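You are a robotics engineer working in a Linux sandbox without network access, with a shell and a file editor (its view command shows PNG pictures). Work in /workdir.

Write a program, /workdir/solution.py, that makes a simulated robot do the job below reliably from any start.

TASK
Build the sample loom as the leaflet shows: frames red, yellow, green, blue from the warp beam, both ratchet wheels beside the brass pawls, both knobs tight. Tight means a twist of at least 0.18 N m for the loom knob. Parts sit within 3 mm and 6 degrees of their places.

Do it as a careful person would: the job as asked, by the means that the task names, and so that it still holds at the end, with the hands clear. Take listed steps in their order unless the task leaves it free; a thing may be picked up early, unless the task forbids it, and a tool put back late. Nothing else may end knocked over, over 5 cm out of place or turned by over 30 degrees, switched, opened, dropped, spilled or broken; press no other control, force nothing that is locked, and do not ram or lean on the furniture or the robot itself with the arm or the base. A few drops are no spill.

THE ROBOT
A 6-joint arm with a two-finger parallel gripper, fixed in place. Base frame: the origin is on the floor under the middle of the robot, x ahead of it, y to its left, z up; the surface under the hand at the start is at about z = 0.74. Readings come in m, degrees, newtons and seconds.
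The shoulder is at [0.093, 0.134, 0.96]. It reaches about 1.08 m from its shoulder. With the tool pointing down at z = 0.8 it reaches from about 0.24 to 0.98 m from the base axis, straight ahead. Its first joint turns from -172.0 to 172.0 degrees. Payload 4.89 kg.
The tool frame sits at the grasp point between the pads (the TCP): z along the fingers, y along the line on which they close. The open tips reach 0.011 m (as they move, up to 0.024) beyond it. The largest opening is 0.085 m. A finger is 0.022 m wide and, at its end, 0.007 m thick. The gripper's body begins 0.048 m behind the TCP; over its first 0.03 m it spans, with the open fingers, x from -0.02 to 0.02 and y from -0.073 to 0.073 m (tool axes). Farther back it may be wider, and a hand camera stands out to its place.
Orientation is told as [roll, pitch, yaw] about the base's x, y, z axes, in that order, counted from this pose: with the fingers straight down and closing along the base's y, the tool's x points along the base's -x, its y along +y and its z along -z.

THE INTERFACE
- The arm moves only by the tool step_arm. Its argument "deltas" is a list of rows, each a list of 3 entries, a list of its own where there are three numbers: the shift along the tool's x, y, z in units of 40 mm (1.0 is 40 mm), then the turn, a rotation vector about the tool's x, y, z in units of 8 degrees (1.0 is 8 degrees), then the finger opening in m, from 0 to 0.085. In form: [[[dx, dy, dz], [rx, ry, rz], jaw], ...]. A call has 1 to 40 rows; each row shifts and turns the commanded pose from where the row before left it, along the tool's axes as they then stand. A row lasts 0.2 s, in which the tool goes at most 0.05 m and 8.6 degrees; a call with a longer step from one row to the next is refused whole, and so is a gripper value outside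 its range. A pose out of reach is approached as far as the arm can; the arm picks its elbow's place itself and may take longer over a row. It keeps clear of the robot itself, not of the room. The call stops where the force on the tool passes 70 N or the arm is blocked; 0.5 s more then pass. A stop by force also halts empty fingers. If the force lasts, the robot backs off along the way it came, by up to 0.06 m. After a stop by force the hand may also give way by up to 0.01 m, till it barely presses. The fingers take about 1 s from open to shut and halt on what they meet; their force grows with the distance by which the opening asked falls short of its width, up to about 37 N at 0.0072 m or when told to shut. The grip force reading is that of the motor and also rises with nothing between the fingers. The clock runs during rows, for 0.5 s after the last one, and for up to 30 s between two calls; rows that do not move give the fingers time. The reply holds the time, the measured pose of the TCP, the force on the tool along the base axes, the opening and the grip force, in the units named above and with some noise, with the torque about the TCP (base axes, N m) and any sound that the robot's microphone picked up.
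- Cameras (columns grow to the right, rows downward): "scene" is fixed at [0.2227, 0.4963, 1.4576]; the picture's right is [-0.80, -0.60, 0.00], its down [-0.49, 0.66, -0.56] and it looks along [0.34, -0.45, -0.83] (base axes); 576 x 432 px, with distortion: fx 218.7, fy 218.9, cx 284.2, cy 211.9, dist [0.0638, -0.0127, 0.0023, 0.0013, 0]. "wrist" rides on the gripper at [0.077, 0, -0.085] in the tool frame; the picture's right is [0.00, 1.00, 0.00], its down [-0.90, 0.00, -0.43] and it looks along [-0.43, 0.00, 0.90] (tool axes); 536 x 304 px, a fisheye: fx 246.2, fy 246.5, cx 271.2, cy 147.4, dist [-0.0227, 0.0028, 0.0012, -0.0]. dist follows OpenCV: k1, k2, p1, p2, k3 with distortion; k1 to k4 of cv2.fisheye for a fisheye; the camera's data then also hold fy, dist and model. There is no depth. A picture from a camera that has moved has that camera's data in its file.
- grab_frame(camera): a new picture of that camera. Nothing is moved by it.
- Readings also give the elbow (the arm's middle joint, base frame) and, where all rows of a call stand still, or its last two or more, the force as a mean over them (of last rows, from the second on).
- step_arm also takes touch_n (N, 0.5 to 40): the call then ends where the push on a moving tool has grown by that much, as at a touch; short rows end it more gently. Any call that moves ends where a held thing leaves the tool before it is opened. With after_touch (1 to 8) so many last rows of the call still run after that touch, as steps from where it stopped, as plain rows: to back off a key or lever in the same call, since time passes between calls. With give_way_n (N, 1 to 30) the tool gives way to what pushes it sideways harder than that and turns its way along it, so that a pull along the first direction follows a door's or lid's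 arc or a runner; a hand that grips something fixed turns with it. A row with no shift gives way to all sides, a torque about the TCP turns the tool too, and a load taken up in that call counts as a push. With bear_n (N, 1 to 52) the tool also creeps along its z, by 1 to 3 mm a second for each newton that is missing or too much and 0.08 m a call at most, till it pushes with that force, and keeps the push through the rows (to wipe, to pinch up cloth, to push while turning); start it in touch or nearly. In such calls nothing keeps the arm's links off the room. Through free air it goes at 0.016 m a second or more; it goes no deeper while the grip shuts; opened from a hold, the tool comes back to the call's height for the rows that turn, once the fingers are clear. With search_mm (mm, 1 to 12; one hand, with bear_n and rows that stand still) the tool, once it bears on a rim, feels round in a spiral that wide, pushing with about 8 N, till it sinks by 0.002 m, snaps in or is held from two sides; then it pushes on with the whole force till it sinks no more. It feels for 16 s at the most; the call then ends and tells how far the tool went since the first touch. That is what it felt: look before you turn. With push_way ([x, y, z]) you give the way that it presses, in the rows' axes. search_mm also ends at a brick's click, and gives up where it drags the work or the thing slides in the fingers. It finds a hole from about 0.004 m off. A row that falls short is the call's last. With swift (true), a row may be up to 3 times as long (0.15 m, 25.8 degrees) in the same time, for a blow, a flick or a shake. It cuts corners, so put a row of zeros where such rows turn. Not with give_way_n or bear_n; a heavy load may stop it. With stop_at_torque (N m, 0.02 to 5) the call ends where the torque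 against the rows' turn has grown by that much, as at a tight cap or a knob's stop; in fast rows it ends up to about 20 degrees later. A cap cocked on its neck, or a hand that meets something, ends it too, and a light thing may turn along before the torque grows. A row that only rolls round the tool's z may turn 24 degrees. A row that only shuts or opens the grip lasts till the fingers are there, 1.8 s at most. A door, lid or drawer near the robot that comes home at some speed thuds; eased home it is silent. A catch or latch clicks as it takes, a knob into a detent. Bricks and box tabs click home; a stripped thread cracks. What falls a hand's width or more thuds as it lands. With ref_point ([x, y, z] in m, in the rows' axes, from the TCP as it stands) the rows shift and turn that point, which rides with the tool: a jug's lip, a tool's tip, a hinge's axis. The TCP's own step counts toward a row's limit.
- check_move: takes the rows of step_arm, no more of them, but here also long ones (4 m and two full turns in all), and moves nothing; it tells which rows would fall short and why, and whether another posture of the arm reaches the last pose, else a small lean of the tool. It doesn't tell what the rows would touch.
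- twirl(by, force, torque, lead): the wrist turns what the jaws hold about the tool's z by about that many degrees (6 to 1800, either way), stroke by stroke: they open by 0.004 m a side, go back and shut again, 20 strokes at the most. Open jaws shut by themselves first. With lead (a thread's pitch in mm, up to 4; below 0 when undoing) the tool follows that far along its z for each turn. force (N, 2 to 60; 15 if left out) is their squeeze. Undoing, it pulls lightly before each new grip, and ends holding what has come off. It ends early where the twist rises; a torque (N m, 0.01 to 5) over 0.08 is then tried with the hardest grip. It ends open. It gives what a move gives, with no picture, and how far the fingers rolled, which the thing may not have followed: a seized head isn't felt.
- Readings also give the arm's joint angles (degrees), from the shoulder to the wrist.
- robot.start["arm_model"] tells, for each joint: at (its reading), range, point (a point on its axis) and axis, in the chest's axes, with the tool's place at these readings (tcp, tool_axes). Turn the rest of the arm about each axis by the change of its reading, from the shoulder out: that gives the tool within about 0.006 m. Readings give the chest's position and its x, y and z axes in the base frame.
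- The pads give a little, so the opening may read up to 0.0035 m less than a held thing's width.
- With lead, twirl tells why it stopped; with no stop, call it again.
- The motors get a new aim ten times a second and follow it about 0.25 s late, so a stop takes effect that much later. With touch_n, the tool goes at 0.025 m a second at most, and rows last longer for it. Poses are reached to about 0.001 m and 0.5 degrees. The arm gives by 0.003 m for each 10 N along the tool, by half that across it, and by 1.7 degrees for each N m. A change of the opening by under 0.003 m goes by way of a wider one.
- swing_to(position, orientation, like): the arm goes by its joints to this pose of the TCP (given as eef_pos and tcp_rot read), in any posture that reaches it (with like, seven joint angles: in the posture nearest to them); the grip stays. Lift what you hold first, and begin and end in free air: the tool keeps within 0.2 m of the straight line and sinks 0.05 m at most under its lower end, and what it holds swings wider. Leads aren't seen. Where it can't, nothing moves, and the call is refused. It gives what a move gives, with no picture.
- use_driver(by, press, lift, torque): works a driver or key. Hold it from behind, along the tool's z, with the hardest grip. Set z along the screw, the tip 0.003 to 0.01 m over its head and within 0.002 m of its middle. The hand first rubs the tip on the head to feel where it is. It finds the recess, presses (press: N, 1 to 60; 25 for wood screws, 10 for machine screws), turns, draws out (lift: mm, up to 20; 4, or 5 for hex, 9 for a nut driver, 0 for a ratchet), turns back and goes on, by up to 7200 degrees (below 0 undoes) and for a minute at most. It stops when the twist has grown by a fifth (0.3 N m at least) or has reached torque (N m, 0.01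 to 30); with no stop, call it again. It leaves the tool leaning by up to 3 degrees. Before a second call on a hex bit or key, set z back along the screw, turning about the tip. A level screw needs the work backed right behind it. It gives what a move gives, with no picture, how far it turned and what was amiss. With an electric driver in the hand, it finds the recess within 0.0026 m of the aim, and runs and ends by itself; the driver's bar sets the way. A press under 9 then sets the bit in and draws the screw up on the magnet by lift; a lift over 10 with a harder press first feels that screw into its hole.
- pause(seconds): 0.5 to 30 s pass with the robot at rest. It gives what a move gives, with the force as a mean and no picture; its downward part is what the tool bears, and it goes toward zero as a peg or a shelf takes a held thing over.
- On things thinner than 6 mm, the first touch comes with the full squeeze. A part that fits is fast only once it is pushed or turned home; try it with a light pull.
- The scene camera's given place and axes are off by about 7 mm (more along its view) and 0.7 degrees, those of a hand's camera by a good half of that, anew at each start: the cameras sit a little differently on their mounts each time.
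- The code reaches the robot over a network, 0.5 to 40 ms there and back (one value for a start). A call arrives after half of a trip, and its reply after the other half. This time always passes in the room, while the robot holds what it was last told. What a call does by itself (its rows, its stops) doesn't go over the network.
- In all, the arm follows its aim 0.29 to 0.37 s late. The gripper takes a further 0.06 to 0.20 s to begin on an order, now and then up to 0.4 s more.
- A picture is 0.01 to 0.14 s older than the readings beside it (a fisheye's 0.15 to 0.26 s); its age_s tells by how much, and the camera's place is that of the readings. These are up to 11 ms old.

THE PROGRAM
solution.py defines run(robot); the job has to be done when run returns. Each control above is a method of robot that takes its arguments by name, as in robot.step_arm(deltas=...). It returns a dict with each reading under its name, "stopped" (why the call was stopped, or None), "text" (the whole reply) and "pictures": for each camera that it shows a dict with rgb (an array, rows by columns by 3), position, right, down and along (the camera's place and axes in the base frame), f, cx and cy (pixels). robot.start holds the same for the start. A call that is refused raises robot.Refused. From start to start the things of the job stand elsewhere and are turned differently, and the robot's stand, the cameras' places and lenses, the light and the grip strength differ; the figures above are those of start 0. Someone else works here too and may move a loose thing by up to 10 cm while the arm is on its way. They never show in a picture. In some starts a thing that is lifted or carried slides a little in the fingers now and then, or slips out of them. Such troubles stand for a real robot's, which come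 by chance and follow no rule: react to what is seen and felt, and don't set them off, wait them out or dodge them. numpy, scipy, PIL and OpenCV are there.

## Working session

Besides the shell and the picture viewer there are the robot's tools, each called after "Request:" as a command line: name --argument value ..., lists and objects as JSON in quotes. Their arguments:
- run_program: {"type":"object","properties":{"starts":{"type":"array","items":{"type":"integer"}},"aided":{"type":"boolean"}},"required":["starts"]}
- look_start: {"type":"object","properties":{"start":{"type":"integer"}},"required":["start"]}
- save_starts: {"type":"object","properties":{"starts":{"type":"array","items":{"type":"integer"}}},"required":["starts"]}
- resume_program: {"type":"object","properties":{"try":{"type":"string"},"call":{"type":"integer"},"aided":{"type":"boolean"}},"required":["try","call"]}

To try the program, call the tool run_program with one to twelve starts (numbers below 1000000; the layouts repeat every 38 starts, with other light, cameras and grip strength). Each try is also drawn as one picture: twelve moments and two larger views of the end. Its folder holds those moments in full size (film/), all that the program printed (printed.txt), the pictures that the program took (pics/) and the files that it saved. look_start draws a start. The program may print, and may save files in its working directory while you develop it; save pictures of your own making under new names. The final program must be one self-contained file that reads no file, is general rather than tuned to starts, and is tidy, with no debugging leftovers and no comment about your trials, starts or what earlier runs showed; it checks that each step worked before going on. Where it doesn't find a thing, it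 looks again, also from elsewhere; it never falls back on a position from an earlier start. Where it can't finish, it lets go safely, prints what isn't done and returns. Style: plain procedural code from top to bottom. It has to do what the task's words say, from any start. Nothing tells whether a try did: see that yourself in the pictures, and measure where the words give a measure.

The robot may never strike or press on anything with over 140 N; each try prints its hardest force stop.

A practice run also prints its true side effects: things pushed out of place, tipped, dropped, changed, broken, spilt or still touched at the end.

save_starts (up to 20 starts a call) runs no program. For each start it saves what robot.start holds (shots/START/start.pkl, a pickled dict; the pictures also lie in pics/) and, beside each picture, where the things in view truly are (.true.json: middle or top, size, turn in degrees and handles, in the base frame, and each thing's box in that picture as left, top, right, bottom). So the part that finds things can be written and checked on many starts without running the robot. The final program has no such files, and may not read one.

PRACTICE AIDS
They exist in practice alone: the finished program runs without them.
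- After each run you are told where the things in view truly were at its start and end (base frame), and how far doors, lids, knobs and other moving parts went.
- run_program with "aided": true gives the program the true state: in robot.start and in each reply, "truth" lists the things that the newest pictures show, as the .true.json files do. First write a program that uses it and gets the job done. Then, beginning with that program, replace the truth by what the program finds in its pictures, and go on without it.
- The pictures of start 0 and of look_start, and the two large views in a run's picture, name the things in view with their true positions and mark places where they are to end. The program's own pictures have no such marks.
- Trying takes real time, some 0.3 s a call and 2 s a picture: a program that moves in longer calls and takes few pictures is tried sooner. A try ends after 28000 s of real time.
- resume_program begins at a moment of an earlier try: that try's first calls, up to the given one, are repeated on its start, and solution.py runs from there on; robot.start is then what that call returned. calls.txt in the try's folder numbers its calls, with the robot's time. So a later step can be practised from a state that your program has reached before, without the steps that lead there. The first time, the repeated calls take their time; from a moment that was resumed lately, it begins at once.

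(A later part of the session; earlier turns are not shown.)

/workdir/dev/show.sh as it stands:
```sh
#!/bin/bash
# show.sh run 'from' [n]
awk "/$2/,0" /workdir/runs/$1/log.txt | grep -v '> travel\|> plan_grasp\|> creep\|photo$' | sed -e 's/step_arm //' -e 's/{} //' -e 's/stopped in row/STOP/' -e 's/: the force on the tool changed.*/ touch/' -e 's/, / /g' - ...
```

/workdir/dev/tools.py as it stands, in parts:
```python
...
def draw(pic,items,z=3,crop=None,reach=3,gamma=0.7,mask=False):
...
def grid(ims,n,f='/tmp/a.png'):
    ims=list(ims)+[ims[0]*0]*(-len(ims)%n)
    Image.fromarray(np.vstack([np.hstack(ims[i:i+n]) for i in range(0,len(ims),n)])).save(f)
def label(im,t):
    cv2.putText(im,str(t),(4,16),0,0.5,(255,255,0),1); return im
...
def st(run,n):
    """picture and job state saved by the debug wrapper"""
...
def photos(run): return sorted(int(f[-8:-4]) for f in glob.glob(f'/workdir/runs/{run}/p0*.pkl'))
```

```bash
cd /workdir && W=200 dev/show.sh 018_start54 'drop yellow' 150 | grep -v judge | cut -c1-170 | tail -110
```

```text
 grasp None
 < plan_grasp cpu 10s
 #153 rows 12 t 447.7 p [ 765.9 -387.5 942.1] r [0.2 -0.1 -31.5] F [0.2 -0.6 0.0] T [-0.01 0.0 0.01] gap 85.2 0.1 
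 #155 rows 5 t 449.4 p [ 712. -437.7 880.2] r [0.2 -0.1 -31.5] F [0.1 0.0 1.1] T [0.02 -0.03 0.02] gap 85.2 0.1 
 grasp [ 0. -0. 47.59 0. -0. 0. ] open 28 direct True turns 0
 #157 rows 5 t 451.7 p [ 775.2 -408.1 976.4] r [-0.1 2.4 -46.8] F [0.7 0.2 0.1] T [-0.01 0.02 0.01] gap 85.2 0.1 
 #159 rows 5 t 453.4 p [ 709. -440.9 916.9] r [-0.1 2.3 -46.8] F [0.5 -0.5 0.0] T [-0.01 0.0 -0.01] gap 85.2 0.0 
 > look_everywhere yellow heddle frame
 > survey
 #161 rows 8 t 456.4 p [ 580.7 -387.8 1080.5] r [0.0 4.9 -33.8] F [0.1 -0.3 -0.1] T [0.0 0.03 0.03] gap 85.2 0.1 
 #163 rows 8 t 458.7 p [ 431.8 -208. 1080.1] r [0.1 4.8 -25.8] F [-0.6 0.1 0.3] T [-0.02 -0.02 -0.01] gap 85.2 0.0 
 #165 rows 9 t 461.2 p [ 270.1 -398.2 1079.8] r [0.2 5.0 -55.8] F [-0.4 -0.9 0.1] T [0.02 0.01 0.0] gap 85.2 0.0 
 #167 rows 7 t 463.4 p [ 102. -469.1 1079.4] r [-0.2 5.1 -77.5] F [-0.5 -0.7 -0.2] T [-0.02 0.02 -0.01] gap 85.2 0.1 
 #169 rows 3 t 464.7 p [ 92.1 -470.9 1079.4] r [-0.2 5.1 -79.0] F [-0.3 -0.9 -0.1] T [0.0 -0.02 0.03] gap 85.2 0.0 
 #171 rows 8 t 467.1 p [ 133.9 -687.5 1081.7] r [0.2 4.8 -79.0] F [-0.1 -0.3 0.3] T [0.02 0.01 0.02] gap 85.2 0.1 
 #173 rows 6 t 469.0 p [ 264.9 -647.7 1080.3] r [-0.1 4.8 -67.7] F [0.1 0.2 0.1] T [0.01 -0.02 -0.02] gap 85.2 0.1 
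 > sort_out
 warp beam [ 300.08 -778.69 771.71] yaw -41.77 tilt 1.4truth d [ 1.08 -1.69 -1.29] dyaw 0.2 tilt 0
 take-up roller [ 92.49 -999.81 761.58] yaw -130.82 tilt 4.2truth d [-14.51 -20.81 -6.42] dyaw 178.2 tilt 8
 yellow heddle frame [ 697.43 -449.69 798.73] yaw -47.98 tilt 26.7truth d [ 0.43 -0.69 -0.27] dyaw -180.0 tilt 153
 green heddle frame [ 639.03 -474.3 793.25] yaw -48.44 tilt 0.1truth d [ 0.03 -0.3 0.25] dyaw -0.4 tilt 0
 blue heddle frame [ 738.89 -384.28 793.26] yaw -48.13 tilt 5.2truth d [-1.11 -0.28 0.26] dyaw -0.1 tilt 5
 reed [ 498.25 -767.67 787.55] yaw 28.72 tilt 2.0truth d [-206.75 -351.67 2.55] dyaw 76.7 tilt 0
 reed rail [ 214.66 -874.54 756.12] yaw -42.11 tilt 0.2truth d [-0.34 -0.54 -0.88] dyaw -0.1 tilt 0
 back cross beam [ 624.85 -326.18 757.19] yaw 41.82 tilt 0.0truth d [-0.15 -0.18 -0.81] dyaw -0.2 tilt 0
 front cross beam [ 584.86 -281.51 757.28] yaw 41.81 tilt 0.1truth d [-0.14 0.49 -0.72] dyaw -0.2 tilt 0
 castle board [ 170.29 -983.87 751.9 ] yaw -69.84 tilt 4.0truth d [ 0.29 -1.87 -2.1 ] dyaw 0.2 tilt 7
 first knob [ 103.59 -722.95 757.01] yaw 107.13 tilt 0.0truth d [-0.41 -0.95 -0.99] dyaw 111.1 tilt 0
 second knob [ 56.03 -770.55 756.78] yaw -175.06 tilt 0.0truth d [ 0.03 -0.55 -1.22] dyaw 166.9 tilt 0
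 < sort_out cpu 49s
 < look_everywhere cpu 49s
 grasp [ 0. -0. 47.59 -0. -0. -0. ] open 28 direct True turns 0
 #175 rows 18 t 503.3 p [ 816.5 -368.9 925.2] r [-26.6 -0.2 -48.0] F [0.7 0.3 -0.1] T [-0.01 0.01 -0.01] gap 85.2 0.0 
 #177 rows 5 t 505.1 p [ 736.1 -413.4 904.3] r [-26.9 -0.5 -48.1] F [0.0 0.5 -0.1] T [0.05 -0.03 -0.01] gap 85.2 0.0 
 grasp [ 0. -0. 47.59 -0. -0. -0. ] open 28 direct True turns 0
 < locate cpu 67s
 #179 rows 6 t 507.4 p [ 725.1 -424.1 870.1] r [-27.2 -0.2 -48.1] F [0.7 0.5 0.8] T [0.02 0.01 -0.01] gap 28.4 0.0 
 settled [-0.11 0.55 -0.83 -0.04 0.13 0.01]
 #181 rows 12 {'touch_n': 3.5} t 510.5 p [ 714.3 -433.2 845.7] r [-27.3 -0.1 -48.1] F [0.3 -0.4 -0.8] T [-0.01 -0.01 -0.03] gap 28.4 0.0 STOP 12 touch
 #182 rows 3 {'touch_n': 3.5} t 511.8 p [ 714.3 -433.9 845.8] r [-27.3 -0.1 -48.1] F [-0.5 -0.5 1.5] T [-0.01 -0.02 -0.01] gap 28.0 0.1 STOP 3 touch
 #183 rows 2 t 512.8 p [ 715.6 -433.7 846.8] r [-27.3 -0.1 -48.1] F [-0.6 -0.9 0.1] T [0.02 0.01 -0.01] gap 28.5 0.1 
 #184 rows 1 t 514.1 p [ 715.5 -433.8 846.8] r [-27.4 -0.1 -48.1] F [-0.6 0.1 0.1] T [-0.01 0.05 0.02] gap 8.1 22.0 
 grip q 1.0 [ 0.99 0.46 53.69 -0.39 -0. 0.2 ] truth d [ 0.1 0.64 -0.25] dyaw 179.7 tilt 153
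 #186 rows 7 t 516.4 p [ 714.7 -433.2 877. ] r [-27.3 -0.1 -48.1] F [-0.1 0.6 -0.1] T [0.03 0.0 -0.03] gap 8.1 22.1 
< pick_up cpu 67s
> put_in yellow heddle frame
 #187 rows 30 t 523.8 p [ 448.5 -665.3 990. ] r [-0.3 0.0 -153.4] F [0.3 0.1 -0.6] T [0.03 0.0 0.02] gap 8.1 21.7 
 loom q 0.64 [ 437.31 -643.14 740. ] yaw 116.36 tilt 0.0 truth d [-1.69 -1.14 0. ] dyaw 0.4 tilt 0
 #189 rows 4 t 525.6 p [ 447.9 -665.6 964.5] r [-0.3 0.0 -153.4] F [0.3 -0.4 0.0] T [-0.02 -0.02 -0.01] gap 8.1 22.0 
 grip q 0.9 [ 2.29 0.13 58.52 -0.2 0.18 -0.09] truth d [ 0.45 -0.02 -1.19] dyaw 179.7 tilt 179
 loom q 0.65 [ 437.15 -642.81 740. ] yaw 116.39 tilt 0.0 truth d [-1.85 -0.81 -0. ] dyaw 0.4 tilt 0
 #191 rows 2 t 530.3 p [ 446.1 -666.3 960.5] r [-0.3 0.0 -153.4] F [0.5 -0.2 -0.9] T [0.0 -0.03 -0.02] gap 8.1 22.3 
 settled [-0.02 -0.24 -0.18 0.1 0.18 -0.3 ]
 #192 rows 10 {'touch_n': 3.5} t 533.0 p [ 446.3 -666. 950.5] r [-0.4 0.0 -153.9] F [0.0 0.1 -0.5] T [0.0 -0.01 -0.01] gap 8.1 21.7 
 #193 rows 20 {'touch_n': 9} t 537.7 p [ 446.5 -666.3 880.7] r [-0.1 -0.1 -153.9] F [0.3 1.9 5.2] T [-0.07 -0.01 0.02] gap 8.1 22.4 
 #194 rows 15 {'touch_n': 5} t 539.1 p [ 446.5 -666.4 880.8] r [0.1 -0.1 -153.8] F [-0.2 -0.4 2.1] T [-0.02 -0.01 -0.03] gap 8.1 21.9 STOP 4 touch
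 #195 rows 17 {'touch_n': 5} t 540.5 p [ 446.5 -666.2 880.6] r [0.3 -0.2 -153.8] F [0.8 0.8 0.5] T [-0.01 -0.01 -0.02] gap 8.1 21.5 STOP 4 touch
 #196 rows 10 t 543.2 p [ 447. -666.9 970.2] r [-0.7 -0.4 -153.7] F [-0.2 -0.4 -0.1] T [-0.01 0.0 0.02] gap 8.1 22.1 
 grip q 0.88 [ 2.25 0.29 58.62 -0.29 0.46 -0.06] truth d [ 0.27 -0.55 -0.48] dyaw -179.7 tilt 180
 loom q 0.67 [ 437.24 -642.92 740. ] yaw 116.37 tilt 0.0 truth d [-1.77 -0.92 -0. ] dyaw 0.4 tilt 0
 #198 rows 3 t 548.1 p [ 446.7 -665.9 960.2] r [-0.7 -0.4 -153.7] F [-1.1 0.6 -1.3] T [0.02 0.01 0.01] gap 8.1 21.3 
 #199 rows 2 t 549.2 p [ 446.8 -667. 960.1] r [-0.7 -0.4 -153.7] F [-0.1 -0.7 -0.7] T [-0.02 0.0 0.01] gap 8.1 21.3 
 settled [-0.24 0.11 0.33 0.42 0.06 0.01]
 #200 rows 10 {'touch_n': 3.5} t 551.9 p [ 447.2 -667.2 951.1] r [-0.7 -0.4 -153.7] F [0.6 -0.4 -1.2] T [0.02 -0.03 0.01] gap 8.1 21.7 
 #201 rows 20 {'touch_n': 9} t 556.6 p [ 446.4 -666. 880.7] r [0.0 -0.5 -153.7] F [2.9 2.1 3.0] T [-0.05 -0.05 0.0] gap 8.1 21.5 
 #202 rows 15 {'touch_n': 5} t 557.9 p [ 446.5 -666.1 880.6] r [0.1 -0.6 -153.7] F [0.5 0.1 2.1] T [-0.03 -0.05 0.0] gap 8.1 21.8 STOP 4 touch
 #203 rows 17 {'touch_n': 5} t 559.4 p [ 446.6 -666.3 880.7] r [0.0 -0.6 -153.7] F [0.5 0.2 1.0] T [-0.06 -0.02 0.03] gap 8.1 22.3 STOP 5 touch
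 #204 rows 10 t 562.1 p [ 446.4 -667.1 970. ] r [-0.5 -0.4 -153.7] F [-1.0 0.2 0.3] T [0.03 -0.01 0.01] gap 8.1 22.3 
 grip q 0.87 [ 2.41 0.13 58.52 -0.18 0.41 -0.15] truth d [ 0.86 -0.54 -0.55] dyaw -179.5 tilt 180
 loom q 0.64 [ 437.31 -642.7 739.99] yaw 116.34 tilt 0.0 truth d [-1.69 -0.7 -0.01] dyaw 0.3 tilt 0
 #206 rows 3 t 566.7 p [ 445.3 -667.4 959.9] r [-0.5 -0.4 -153.7] F [0.0 -0.3 -0.8] T [-0.01 -0.01 0.01] gap 8.1 22.3 
 #207 rows 2 t 567.8 p [ 446.4 -666.9 959.9] r [-0.5 -0.4 -153.7] F [0.1 0.2 -0.8] T [0.0 0.02 -0.05] gap 8.1 21.8 
 settled [ 0.23 0.12 0.43 0.32 0.01 -0.11]
 #208 rows 10 {'touch_n': 3.5} t 570.5 p [ 446.6 -667.3 950.6] r [-0.6 -0.4 -153.7] F [-0.2 0.1 0.1] T [0.01 0.0 0.02] gap 8.1 22.0 
 #209 rows 20 {'touch_n': 9} t 575.1 p [ 446.6 -666.7 880.5] r [0.1 -0.3 -153.7] F [3.5 0.9 4.8] T [-0.04 -0.03 0.02] gap 8.1 21.6 
 #210 rows 15 {'touch_n': 5} t 576.4 p [ 446.6 -666.7 880.5] r [0.0 -0.4 -153.7] F [1.3 0.9 1.5] T [-0.03 -0.01 -0.02] gap 8.1 21.9 STOP 4 touch
 #211 rows 17 {'touch_n': 5} t 577.8 p [ 446.6 -666.6 880.5] r [0.0 -0.4 -153.7] F [1.7 0.4 1.1] T [-0.04 0.02 0.03] gap 8.1 21.8 STOP 4 touch
 #212 rows 10 t 580.5 p [ 445.7 -665.5 968.8] r [-0.4 -0.3 -154.1] F [0.0 -0.4 -1.0] T [-0.02 -0.01 -0.01] gap 8.1 21.5 
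 grip q 0.81 [ 2.71 -0.18 58.45 -0.06 -0. -0.27] truth d [ 0.3 0.15 -0.63] dyaw -179.8 tilt 179
 loom q 0.66 [ 437.15 -642.9 739.99] yaw 116.46 tilt 0.0 truth d [-1.85 -0.9 -0.01] dyaw 0.5 tilt 0
 #214 rows 3 t 585.5 p [ 445.8 -666.9 960.7] r [-0.2 0.1 -154.0] F [-0.1 0.1 -0.2] T [0.02 -0.02 0.0] gap 8.1 21.8 
 #215 rows 2 t 586.5 p [ 446.9 -666.7 960.5] r [-0.2 0.1 -154.0] F [0.4 1.0 0.1] T [0.01 -0.01 -0.01] gap 8.1 21.6 
 settled [ 0.21 0.19 -0.27 0.14 0.09 0.19]
 #216 rows 10 {'touch_n': 3.5} t 589.2 p [ 446.8 -666.4 951.1] r [-0.2 0.1 -154.0] F [0.4 -1.3 -0.2] T [-0.02 -0.04 -0.01] gap 8.1 21.5 
 #217 rows 20 {'touch_n': 9} t 593.9 p [ 447.3 -666.6 880.6] r [0.0 0.1 -154.0] F [-0.5 0.0 4.1] T [-0.06 -0.01 -0.01] gap 8.1 21.6 
 #218 rows 15 {'touch_n': 5} t 595.4 p [ 447.3 -666.6 880.6] r [0.2 0.0 -153.9] F [-1.1 0.2 1.0] T [-0.06 -0.03 0.03] gap 8.1 21.9 STOP 5 touch
 #219 rows 17 {'touch_n': 5} t 596.9 p [ 447.2 -666.5 880.5] r [0.3 0.0 -153.8] F [-0.3 1.5 0.9] T [-0.01 0.0 -0.01] gap 8.1 21.0 STOP 5 touch
 #220 rows 10 t 599.6 p [ 446.5 -667. 969.3] r [-0.6 0.2 -153.8] F [0.8 -0.8 0.7] T [0.0 -0.03 -0.02] gap 8.1 21.8 
 grip q 0.91 [ 2.69 -0.72 58.58 -0.04 -0. 0.15] truth d [ 0.39 -0.12 -0.49] dyaw -179.9 tilt 179
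 loom q 0.65 [ 437.22 -642.76 739.99] yaw 116.34 tilt 0.0 truth d [-1.78 -0.76 -0.01] dyaw 0.3 tilt 0
 #222 rows 3 t 601.3 p [ 446.5 -666.8 960.5] r [-0.1 0.1 -153.3] F [-0.3 0.5 -0.7] T [0.02 0.01 -0.01] gap 8.1 21.9 
 #223 rows 2 t 602.4 p [ 445.7 -667.1 960.3] r [-0.1 0.1 -153.3] F [-0.3 -0.1 -0.7] T [0.02 0.01 0.0] gap 8.1 21.8 
 #224 rows 2 t 603.5 p [ 445.3 -666.1 960.5] r [-0.1 0.1 -153.3] F [-1.0 -0.2 -0.9] T [0.01 -0.01 0.02] gap 8.1 22.1 
 #225 rows 2 t 604.6 p [ 445.3 -666.1 960.4] r [-0.1 0.1 -153.3] F [-0.2 -0.9 -0.1] T [-0.04 -0.03 0.01] gap 8.1 21.4 
 settled [-0.27 -0.58 -0.03 0.06 0.09 -0.21]
 #226 rows 10 {'touch_n': 3.5} t 607.3 p [ 445.3 -666.1 951. ] r [-0.1 0.1 -153.3] F [-0.4 -0.2 -0.3] T [-0.01 -0.02 0.02] gap 8.1 21.6 
 #227 rows 20 {'touch_n': 9} t 612.0 p [ 445.9 -665.9 880.8] r [0.1 0.1 -153.3] F [2.2 0.9 4.6] T [-0.09 -0.05 -0.02] gap 8.1 22.0 
 #228 rows 15 {'touch_n': 5} t 613.4 p [ 445.9 -666. 881. ] r [-0.2 0.1 -153.4] F [0.2 0.1 1.6] T [-0.03 0.0 -0.06] gap 8.1 22.0 STOP 4 touch
 #229 rows 17 {'touch_n': 5} t 614.7 p [ 445.9 -666. 881. ] r [-0.2 0.1 -153.4] F [0.4 -0.1 0.3] T [-0.07 0.01 0.0] gap 8.1 21.9 STOP 4 touch
 #230 rows 10 t 617.4 p [ 446.2 -667.4 969.1] r [-0.2 0.1 -153.8] F [-0.3 -0.1 0.0] T [0.02 0.0 -0.02] gap 8.1 21.4 
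 grip q 0.92 [ 2.59 -0.05 58.54 -0.29 0.21 0.19] truth d [ 0.63 -0.73 -0.55] dyaw 180.0 tilt 179
 loom q 0.65 [ 437.34 -643.02 739.99] yaw 116.33 tilt 0.0 truth d [-1.66 -1.03 -0.01] dyaw 0.3 tilt 0
 #232 rows 3 t 619.1 p [ 446.3 -667.5 960.1] r [-0.3 -0.4 -153.8] F [-0.4 0.1 0.8] T [-0.05 -0.01 0.03] gap 8.1 22.0 
 #233 rows 2 t 620.2 p [ 447.4 -667.2 960. ] r [-0.3 -0.3 -153.8] F [0.2 -0.5 -0.2] T [-0.01 -0.01 0.0] gap 8.1 21.6 
 #234 rows 2 t 621.3 p [ 447.4 -667.2 960. ] r [-0.3 -0.3 -153.8] F [0.7 -0.2 -0.1] T [-0.01 0.01 0.03] gap 8.1 21.7 
 #235 rows 2 t 622.4 p [ 446.2 -667.5 959.9] r [-0.3 -0.3 -153.8] F [-0.5 -0.1 -1.0] T [0.03 -0.03 0.01] gap 8.1 21.9 
 settled [-0.7 -0.3 0.45 0.01 -0.09 0.33]
 #236 rows 10 {'touch_n': 3.5} t 625.0 p [ 446.3 -667.3 950.4] r [-0.4 -0.4 -153.4] F [-0.3 0.5 0.1] T [0.01 0.02 -0.01] gap 8.1 21.5 
 #237 rows 20 {'touch_n': 9} t 629.8 p [ 446.6 -667.1 880.6] r [-0.1 -0.5 -153.4] F [0.0 1.2 5.4] T [-0.11 0.02 -0.08] gap 8.1 22.0 
 #238 rows 15 {'touch_n': 5} t 631.2 p [ 446.5 -666.9 880.7] r [0.0 -0.5 -153.4] F [0.5 0.5 1.5] T [-0.03 0.0 -0.02] gap 8.1 21.6 STOP 4 touch
```

```bash
cd /workdir && grep -h "^ *seat" runs/018_*/log.txt | cut -c1-150; python3 - <<'E'
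exec(open('dev/tools.py').read())
r='018_start54'
ps=[n for n in photos(r) if 150<n<200]
print(ps)
ims=[]
for n in [156,158,185,190]:
    p,j=st(r,n); ims.append(label(draw(p,[],2),n))
grid(ims,2)
E
```

```text
seat True q 0.94 [ 0.57  0.38 -0.85  0.8  -1.13  0.08] truth d [-0.13  0.82  0.2 ] tilt 0
seat True q 0.99 [ 1.16  0.28 -0.44 -0.03 -0.4   0.06] truth d [0.11 0.32 0.2 ] tilt 0
seat True q 0.92 [ 0.52  0.26 -0.6   0.13  0.12  0.3 ] truth d [ 0.02 -1.54  0.2 ] tilt 0
seat True q 0.90 [ 0.87 -0.17 -1.22  0.23 -0.4   0.02] truth d [0.09 0.36 0.2 ] tilt 0
seat True q 0.95 [-1.11 -0.48 -0.87 -0.01  0.48 -0.03] truth d [ 0.73 -0.46  0.2 ] tilt 0
seat True q 0.99 [-1.    0.1  -0.17 -0.01  0.61  0.16] truth d [ 0.46 -0.39  0.2 ] tilt 0
seat True q 0.80 [ 0.95 -0.07  0.46 -0.    0.03 -0.07] truth d [0.68 0.52 0.2 ] tilt 0
seat True q 0.87 [-0.69 -0.74 -0.74  0.05  0.12  0.12] truth d [ 1.64 -0.4   0.2 ] tilt 0
seat True q 0.87 [-0.9  -0.91 -0.75  0.03 -0.33  0.02] truth d [ 0.5  -0.84  0.21] tilt 0
seat True q 0.89 [-0.73  0.19 -0.58  0.03  0.16  0.21] truth d [-0.6  -1.28  0.21] tilt 0
seat True q 0.99 [-0.64 -0.09 -0.56  0.01 -0.05 -0.38] truth d [ 0.01 -1.16  0.2 ] tilt 0
seat False q 0.88 [-4.25 -0.74  1.37  0.27  0.21 -0.14] truth d [-0.19 -1.44  3.19] tilt 1
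seat True q 0.97 [ 0.3  -0.57 -2.15  0.04  0.15  0.02] truth d [0.69 0.89 0.2 ] tilt 0
seat True q 0.99 [-0.31  0.56 -0.31 -0.02  0.58  0.34] truth d [ 0.67 -0.05  0.2 ] tilt 0
seat True q 0.78 [-0.73 -0.02 -1.08 -0.    0.04 -0.09] truth d [ 1.28 -0.22  0.2 ] tilt 0
seat True q 0.89 [ 0.52  0.14 -0.65 -0.   -0.24  0.11] truth d [0.35 0.88 0.2 ] tilt 0
seat True q 0.48 [ 0.08 -2.44 -0.03  0.37  0.47 -0.31] truth d [ 0.23 11.25 17.2 ] tilt 78
seat True q 0.94 [-0.49  0.86 -0.4   0.3   0.06 -0.16] truth d [-0.82 -0.24  0.2 ] tilt 180
seat True q 0.92 [ 0.49  0.02  0.59 -0.01  0.77  0.52] truth d [ 0.25 -0.57  0.19] tilt 0
seat True q 0.99 [-1.56  0.09  0.24  0.12 -0.15 -0.36] truth d [ 0.37 -0.21  0.2 ] tilt 0
seat True q 0.91 [-1.51  0.19  1.75  0.07  1.57  0.11] truth d [0.49 0.16 0.2 ] tilt 0
seat True q 1.00 [-0.7   0.62  0.14  0.03  0.2   0.08] truth d [ 0.18 -0.38  0.2 ] tilt 0
seat True q 0.93 [ 0.02 -0.15 -0.72  0.33  0.52 -0.15] truth d [ 0.93 -0.38  0.21] tilt 180
seat True q 0.88 [ 1.03 -0.25 -1.65  0.04 -0.27 -0.1 ] truth d [0.1  0.96 0.19] tilt 0
seat True q 0.99 [ 2.12  0.01  0.78 -0.    1.32 -0.04] truth d [0.35 1.04 0.2 ] tilt 0
seat True q 0.86 [ 1.19 -0.12 -0.61  0.07 -0.43  0.12] truth d [0.05 1.93 0.2 ] tilt 0
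[152, 154, 156, 158, 160, 162, 164, 166, 168, 170, 172, 174, 176, 178, 180, 185, 188, 190, 197]
```

View /tmp/a.png

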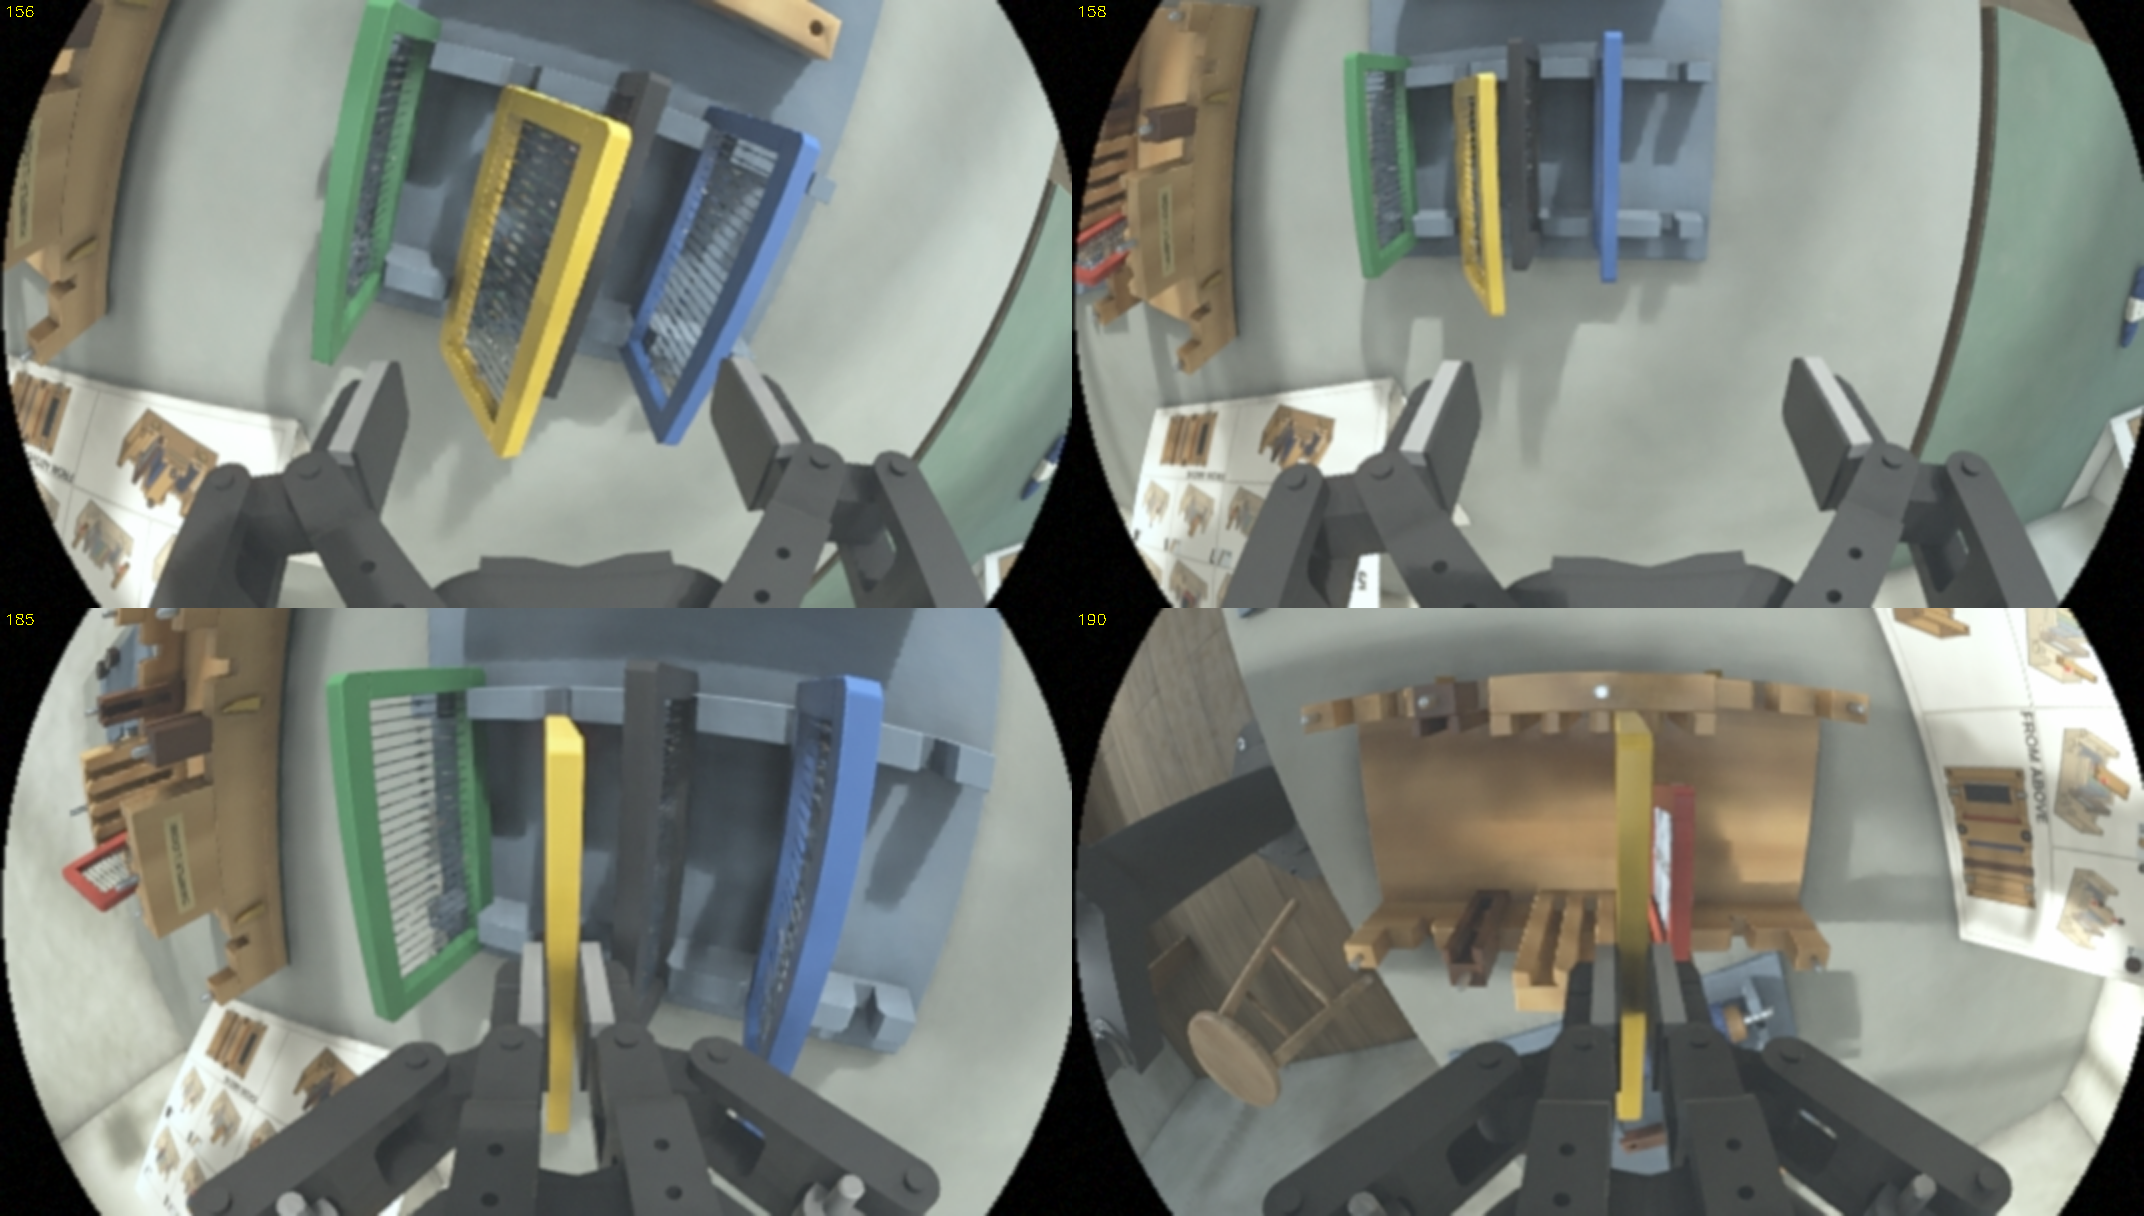

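```bash
cd /workdir && W=200 dev/show.sh 018_start54 'drop red' 170 | grep -v '^ *#.*rows.*t .*F .*[0-9] $' | cut -c1-170 | head -120
```

```text
=== drop red heddle frame 17
> pick_up red heddle frame
 > locate red heddle frame
 grasp [ 0. 0. 47.59 -0. -0. -0. ] open 28 direct True turns 0
 judge 2 q 0.83 [ 672.19 -444.73 793.19] yaw -48.15 tilt 0.2 truth d [0.19 0.27 0.19] dyaw -0.1 tilt 0
 judge 1 q 0.93 [ 672.51 -445.02 792.88] yaw -48.12 tilt 0.8 truth d [ 0.51 -0.02 -0.12] dyaw -0.1 tilt 0
 grasp [-0. -0. 47.59 0. -0. -0. ] open 28 direct True turns 0
 settled [ 0.22 0.45 -0.22 0.13 0.08 -0.25]
 judge 1 q 0.90 [ 672.58 -445.65 792.62] yaw -48.30 tilt 0.3 truth d [ 0.58 -0.65 -0.38] dyaw -0.3 tilt 0
 grip q 0.95 [-0.16 0.63 48.59 -0.16 -0.01 -0.33] truth d [0.89 0.16 0.07] dyaw -0.0 tilt 0
> put_in red heddle frame
 #37 rows 24 t 115.5 p [ 565.1 -563.7 1000.4] r [-0.3 0.1 -101.2] F [0.0 -0.5 -1.2] T [-0.02 -0.01 -0.01] gap 0.0 17.9 FORCED DROP
 !! Setback travel it slipped out of the fingers
 !! Setback put_in it slipped out of the fingers
> pick_up red heddle frame
 > locate red heddle frame
 > look_around red heddle frame
 < look_around cpu 5s
 grasp [ 0. -0. 11.04 -0. -0. 0. ] open 85 direct False turns 2
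 < plan_grasp cpu 8s
 judge 2 q 0.58 [ 571.9 -540.07 747.04] yaw -83.52 tilt 90.0 truth d [-0.1 -0.07 -1.96] dyaw 144.5 tilt 93
 judge 1 q 0.74 [ 571.7 -539.64 747.71] yaw -83.71 tilt 90.0 truth d [-0.3 0.36 -1.29] dyaw 144.3 tilt 93
 grasp [ 0. -0. 11.04 0. -0. -0. ] open 85 direct False turns 2
 < plan_grasp cpu 8s
 < locate cpu 21s
 settled [ 0.14 0.36 1.17 -0.1 0.18 0.18]
 judge 1 q 0.51 [ 572.36 -539.76 747.92] yaw -83.73 tilt 90.0 truth d [ 0.36 0.24 -1.08] dyaw 144.3 tilt 93
 grip q 0.53 [ 0.19 0.29 10.34 -90.1 -1.12 -1.09] truth d [ 0.25 -0.78 -1.42] dyaw 148.3 tilt 93
< pick_up cpu 25s
> set_down red heddle frame
 grip q 0.56 [ 0.81 0.98 9.92 -90.35 0.65 0.72] truth d [ 0.41 1.43 -1.08] dyaw 148.1 tilt 94
 #56 rows 18 {'touch_n': 3.5} t 178.5 p [ 798.8 -199.8 755. ] r [-0.4 -0.9 -29.9] F [-0.2 0.2 0.9] T [-0.04 0.0 -0.01] gap 80.1 21.5 STOP 18 touch
 #57 rows 5 {'touch_n': 3.5} t 179.8 p [ 798.9 -199.9 754.9] r [-0.4 -0.9 -29.9] F [0.2 -0.3 0.7] T [-0.06 0.0 0.02] gap 80.1 21.7 STOP 4 touch
 > let_go red heddle frame
< set_down cpu 6s
> pick_up red heddle frame
 > locate red heddle frame
 grasp [-60.34 0. 14.96 0. -32. 0. ] open 85 direct False turns 2
 judge 2 q 0.68 [ 798.73 -200.37 743.21] yaw -30.03 tilt 90.0 truth d [ 0.73 -0.37 -0.79] dyaw -0.0 tilt 90
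 judge 1 q 0.69 [ 799.42 -200.66 742.88] yaw -29.99 tilt 90.0 truth d [ 1.42 -0.66 -1.12] dyaw 0.0 tilt 90
 grasp [-60.34 0. 14.96 0. -32. -0. ] open 85 direct False turns 2
 settled [ 0.1 0.32 0.99 0.23 0.07 -0.11]
 judge 1 q 0.64 [ 798.8 -200.43 743.3 ] yaw -29.97 tilt 90.0 truth d [ 0.8 -0.43 -0.7 ] dyaw 0.0 tilt 90
 grip q 0.78 [-43.62 0.17 44.36 -87.6 25. 25.01] truth d [-0.14 -0.3 -0.23] dyaw -92.0 tilt 90
< pick_up cpu 6s
> set_down red heddle frame
 grip q 0.71 [-43.44 0.14 44.44 -87.61 25.06 25.06] truth d [ 0.39 -0.02 -0.88] dyaw -154.7 tilt 90
 #73 rows 17 {'touch_n': 3.5} t 218.9 p [ 394.9 -457. 865. ] r [0.4 58.2 -59.4] F [-0.8 -0.7 0.8] T [0.0 0.04 0.0] gap 79.9 21.7 STOP 15 touch
 #74 rows 4 {'touch_n': 3.5} t 220.1 p [ 395. -457. 865.] r [0.2 58.2 -59.6] F [-0.9 -0.1 0.4] T [0.01 -0.03 0.05] gap 79.9 21.6 STOP 3 touch
 > let_go red heddle frame
< set_down cpu 6s
> pick_up red heddle frame
 > locate red heddle frame
 grasp [-42.03 0. 68.56 -0. -32. -0. ] open 28 direct False turns 1
 judge 2 q 0.77 [ 388.18 -444.98 804.12] yaw -58.29 tilt 90.0 truth d [ 0.18 -0.98 -0.88] dyaw 91.7 tilt 90
 judge 1 q 0.87 [ 388.21 -444.98 804.05] yaw -57.83 tilt 90.0 truth d [ 0.21 -0.98 -0.95] dyaw 92.2 tilt 90
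 grasp [-42.03 -0. 68.56 -0. -32. 0. ] open 28 direct False turns 1
 < locate cpu 5s
 settled [-0.22 -0.03 -0.01 -0. -0.2 0.2 ]
 judge 1 q 0.86 [ 388.11 -444.4 804.85] yaw -58.65 tilt 90.0 truth d [ 0.11 -0.4 -0.15] dyaw 91.4 tilt 90
 grip q 0.96 [ 0.48 -0.37 80.29 0.02 121.77 0.34] truth d [ 0.47 -0.07 -0.81] dyaw 12.7 tilt 90
< pick_up cpu 5s
> set_down red heddle frame
 grip q 0.93 [ 0.46 0.07 80.33 0.29 121.66 0.01] truth d [-0.33 0.37 -0.71] dyaw 179.9 tilt 179
 #90 rows 17 {'touch_n': 3.5} t 287.6 p [ 447. -409.9 821.8] r [-0.2 58.4 29.5] F [-0.3 -1.0 0.6] T [-0.02 -0.02 -0.01] gap 7.9 21.9 STOP 16 touch
 #91 rows 4 {'touch_n': 3.5} t 288.7 p [ 447.1 -409.9 821.8] r [-0.1 58.4 29.6] F [0.4 -0.6 0.9] T [-0.02 -0.01 0.0] gap 7.9 21.7 STOP 3 touch
 > let_go red heddle frame
< set_down cpu 77s
> pick_up red heddle frame
 > locate red heddle frame
 grasp [ -0. 0. 47.59 0. -0. 180. ] open 28 direct False turns 0
 < plan_grasp cpu 32s
 judge 2 q 0.76 [ 387.53 -443.41 779.75] yaw -150.55 tilt 0.3 truth d [-0.47 -0.41 -0.25] dyaw 179.4 tilt 180
 judge 1 q 0.85 [ 388.63 -442.52 777.49] yaw -150.66 tilt 1.0 truth d [ 0.63 0.48 -2.51] dyaw 179.3 tilt 180
 grasp [ -0. -0. 47.59 0. 0. 180. ] open 28 direct True turns 0
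 < locate cpu 33s
 settled [ 0.35 0.22 -0.06 0.3 -0.11 0.05]
 judge 1 q 0.81 [ 387.58 -443.6 780.34] yaw -150.61 tilt 0.3 truth d [-0.42 -0.6 0.34] dyaw 179.4 tilt 180
 grip q 0.89 [ -5.04 0.45 45.83 11.1 -0.4 -179.18] truth d [3.4 2.27 1.32] dyaw 178.9 tilt 180
< pick_up cpu 35s
> put_in red heddle frame
 loom q 0.63 [ 437.26 -643.15 740. ] yaw 116.37 tilt 0.0 truth d [-1.74 -1.15 0. ] dyaw 0.4 tilt 0
 grip q 0.73 [ -4.38 -0.02 45.59 9.78 0.15 -179.37] truth d [3.46 2.27 1.07] dyaw 179.6 tilt 173
 loom q 0.63 [ 437.1 -642.97 740. ] yaw 116.40 tilt 0.0 truth d [-1.9 -0.97 0. ] dyaw 0.4 tilt 0
 settled [ 0.32 0.09 0.63 -0.07 0.26 -0.12]
 #111 rows 20 {'touch_n': 9} t 356.4 p [ 459.2 -683.2 926.1] r [-0.1 6.4 26.9] F [0.3 -0.3 -0.1] T [0.02 -0.01 0.0] gap 8.0 21.6 STOP 6 touch
 #112 rows 17 {'touch_n': 9} t 357.8 p [ 458.2 -683.5 922. ] r [0.0 6.5 26.9] F [-0.6 -0.2 0.3] T [-0.03 0.01 0.04] gap 8.0 22.1 STOP 4 touch
 #113 rows 16 {'touch_n': 9} t 359.2 p [ 457.7 -682.4 919. ] r [-0.2 6.5 26.9] F [0.6 0.4 0.3] T [0.01 0.01 -0.06] gap 8.0 21.4 STOP 4 touch
 #114 rows 15 {'touch_n': 9} t 360.7 p [ 458.6 -682.9 913. ] r [0.2 6.5 26.9] F [1.1 -0.1 -0.3] T [-0.02 -0.03 0.08] gap 8.0 22.2 STOP 5 touch
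 #115 rows 13 {'touch_n': 9} t 362.1 p [ 458.3 -682.9 909.1] r [0.0 6.0 26.9] F [0.3 -0.4 -0.9] T [0.0 0.03 0.0] gap 8.0 21.8 STOP 4 touch
 #116 rows 12 {'touch_n': 9} t 363.5 p [ 458.6 -682.8 902.4] r [0.2 6.2 26.6] F [0.2 0.5 -0.4] T [0.03 -0.03 0.0] gap 8.0 22.0 STOP 5 touch
 #117 rows 11 {'touch_n': 9} t 365.2 p [ 457.9 -682.8 894.5] r [0.1 6.4 26.6] F [0.5 0.2 -0.1] T [0.0 -0.01 0.0] gap 8.0 21.7 STOP 6 touch
 #118 rows 9 {'touch_n': 9} t 367.6 p [ 459.9 -682.7 869.6] r [0.2 6.3 26.7] F [1.9 0.9 -1.0] T [0.02 -0.01 0.01] gap 8.0 21.4 STOP 9 touch
 #120 rows 16 {'touch_n': 5} t 370.7 p [ 460.8 -682.1 866. ] r [0.0 7.1 26.6] F [1.7 1.5 -0.9] T [0.03 -0.05 0.01] gap 8.0 22.0 STOP 6 touch
 #121 rows 15 {'touch_n': 5} t 372.3 p [ 461. -682.4 865.6] r [-0.3 7.3 26.5] F [1.7 0.7 0.1] T [0.02 0.05 -0.01] gap 8.0 21.7 STOP 5 touch
 grip q 0.64 [ -15.8 0.19 40.82 46.32 0.27 -173.3 ] truth d [ 29.65 15.81 -21.91] dyaw 179.4 tilt 111
 loom q 0.6 [ 437.53 -642.7 740. ] yaw 116.34 tilt 0.0 truth d [-1.47 -0.7 0. ] dyaw 0.3 tilt 0
 settled [ 0.34 0.29 0.22 -0.12 -0.52 -0.54]
< put_in cpu 7s
> let_go red heddle frame
loom q 0.7 [ 437.24 -642.53 740. ] yaw 116.36 tilt 0.0 truth d [-1.76 -0.53 0. ] dyaw 0.4 tilt 0
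seat True q 0.48 [ 0.08 -2.44 -0.03 0.37 0.47 -0.31] truth d [ 0.23 11.25 17.2 ] tilt 78
=== drop yellow heddle frame 14
> pick_up yellow heddle frame
 > locate yellow heddle frame
 grasp [ 0. -0. 47.59 -0. -0. 0. ] open 28 direct True turns 0
 judge 2 q 0.79 [ 770.63 -356.82 793.4 ] yaw -48.12 tilt 0.5 truth d [-0.37 0.18 0.4 ] dyaw -0.1 tilt 0
 judge 1 q 0.89 [ 770.72 -356.82 793.1 ] yaw -48.07 tilt 0.5 truth d [-0.28 0.18 0.1 ] dyaw -0.1 tilt 0
```

```bash
cd /workdir && cat dev/t_hand.py; grep -n "photo" runs/018_start54/log.txt | sed -n 20,40p | tr '\n' ' '; python3 - <<'E'
exec(open('dev/tools.py').read())
r='018_start54'
ps=[n for n in photos(r) if 95<n<126]
print(ps)
ims=[]
for n in ps[2:8]:
    p,j=st(r,n); it=j.by['red heddle frame']
    ims.append(label(draw(p,[(it.shape,p.tool@j.grip)],3,crop=(600,900)),n))
grid(ims,3)
E
```

```text
exec(open('/workdir/dev/tools.py').read())
import re,os
def cases(runs,kind):
    for run in runs:
        L=open(f'/workdir/runs/{run}/log.txt').read().split('\n'); last=None; first=None
        for i,l in enumerate(L):
            m=re.match(r'\s*> pick_up (.*)',l)
            if m: name=m.group(1); first=None
            m=re.search(r'#(\d+) photo',l)
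            if m: last=int(m.group(1))
            if 'grip q' in l:
                if first is None: first=last; cnt=0
                cnt+=1
                if cnt<=2 or 'tilt 1' in l[-8:] and len(l.split('tilt ')[-1])>1 or 'tilt 25' in l: yield run,name,first,last
def truth(pic,name,pose):
    name='cross beam' if 'cross' in name else 'loom knob' if 'knob' in name else name
    ts=[t for t in pic.truth if t['name']==name]
    return min(ts,key=lambda t:np.linalg.norm(pose[:3,3]-t['centre'])) if ts else None
if __name__=='__main__':
    CREASES=len(sys.argv)>3
    kind=sys.argv[1]; ims=[]; E=[]
    for run,name,first,n in cases(sorted(os.path.basename(r) for r in glob.glob(f'/workdir/runs/{sys.argv[2]}')),kind):
        pic,job=st(run,n); it=job.by[name]
        if it.kind!=kind: continue
        if n==first: g0=job.grip
        job.grip=g0
        q=check_grip(job,it,pic)
        if n==first: g0=job.grip
        P=pic.tool@job.grip; t=truth(pic,name,P)
        if t is None: continue
        d=(P[:3,3]-t['centre'])*1000@(P[:3,:3]); tilt=90-angle_between(P[:3,0],UP)
        E.append(np.r_[d,abs(tilt)-t['tilt']])
        if abs(d[0])>2.2 or abs(d[2]+.5)>3 or abs(E[-1][3])>2: 
            print(run,name,n,f'q {q:.2f}',d,f"tilt {tilt:.1f} true {t['tilt']}")
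            ims.append(label(draw(pic,[(it.shape,P)],z=3,mask=True)[:,3*231:3*311],f'{run[9:]} {n} {q:.2f}'))
    E=np.array(E); print(len(E),E.mean(0),E.std(0)); grid(ims[:8],8) if ims else 0
102:  #44 photo 105:  #46 photo 114: #48 photo 118: #51 photo 125: #54 photo 140:  #61 photo 143:  #63 photo 150: #65 photo 154: #68 photo 161: #71 photo 176:  #78 photo 179:  #80 photo 187: #82 photo 191: #85 photo 198: #88 photo 215:  #96 photo 218:  #98 photo 226: #100 photo 230: #103 photo 237: #106 photo 240: #108 photo [96, 98, 100, 103, 106, 108, 123]
```

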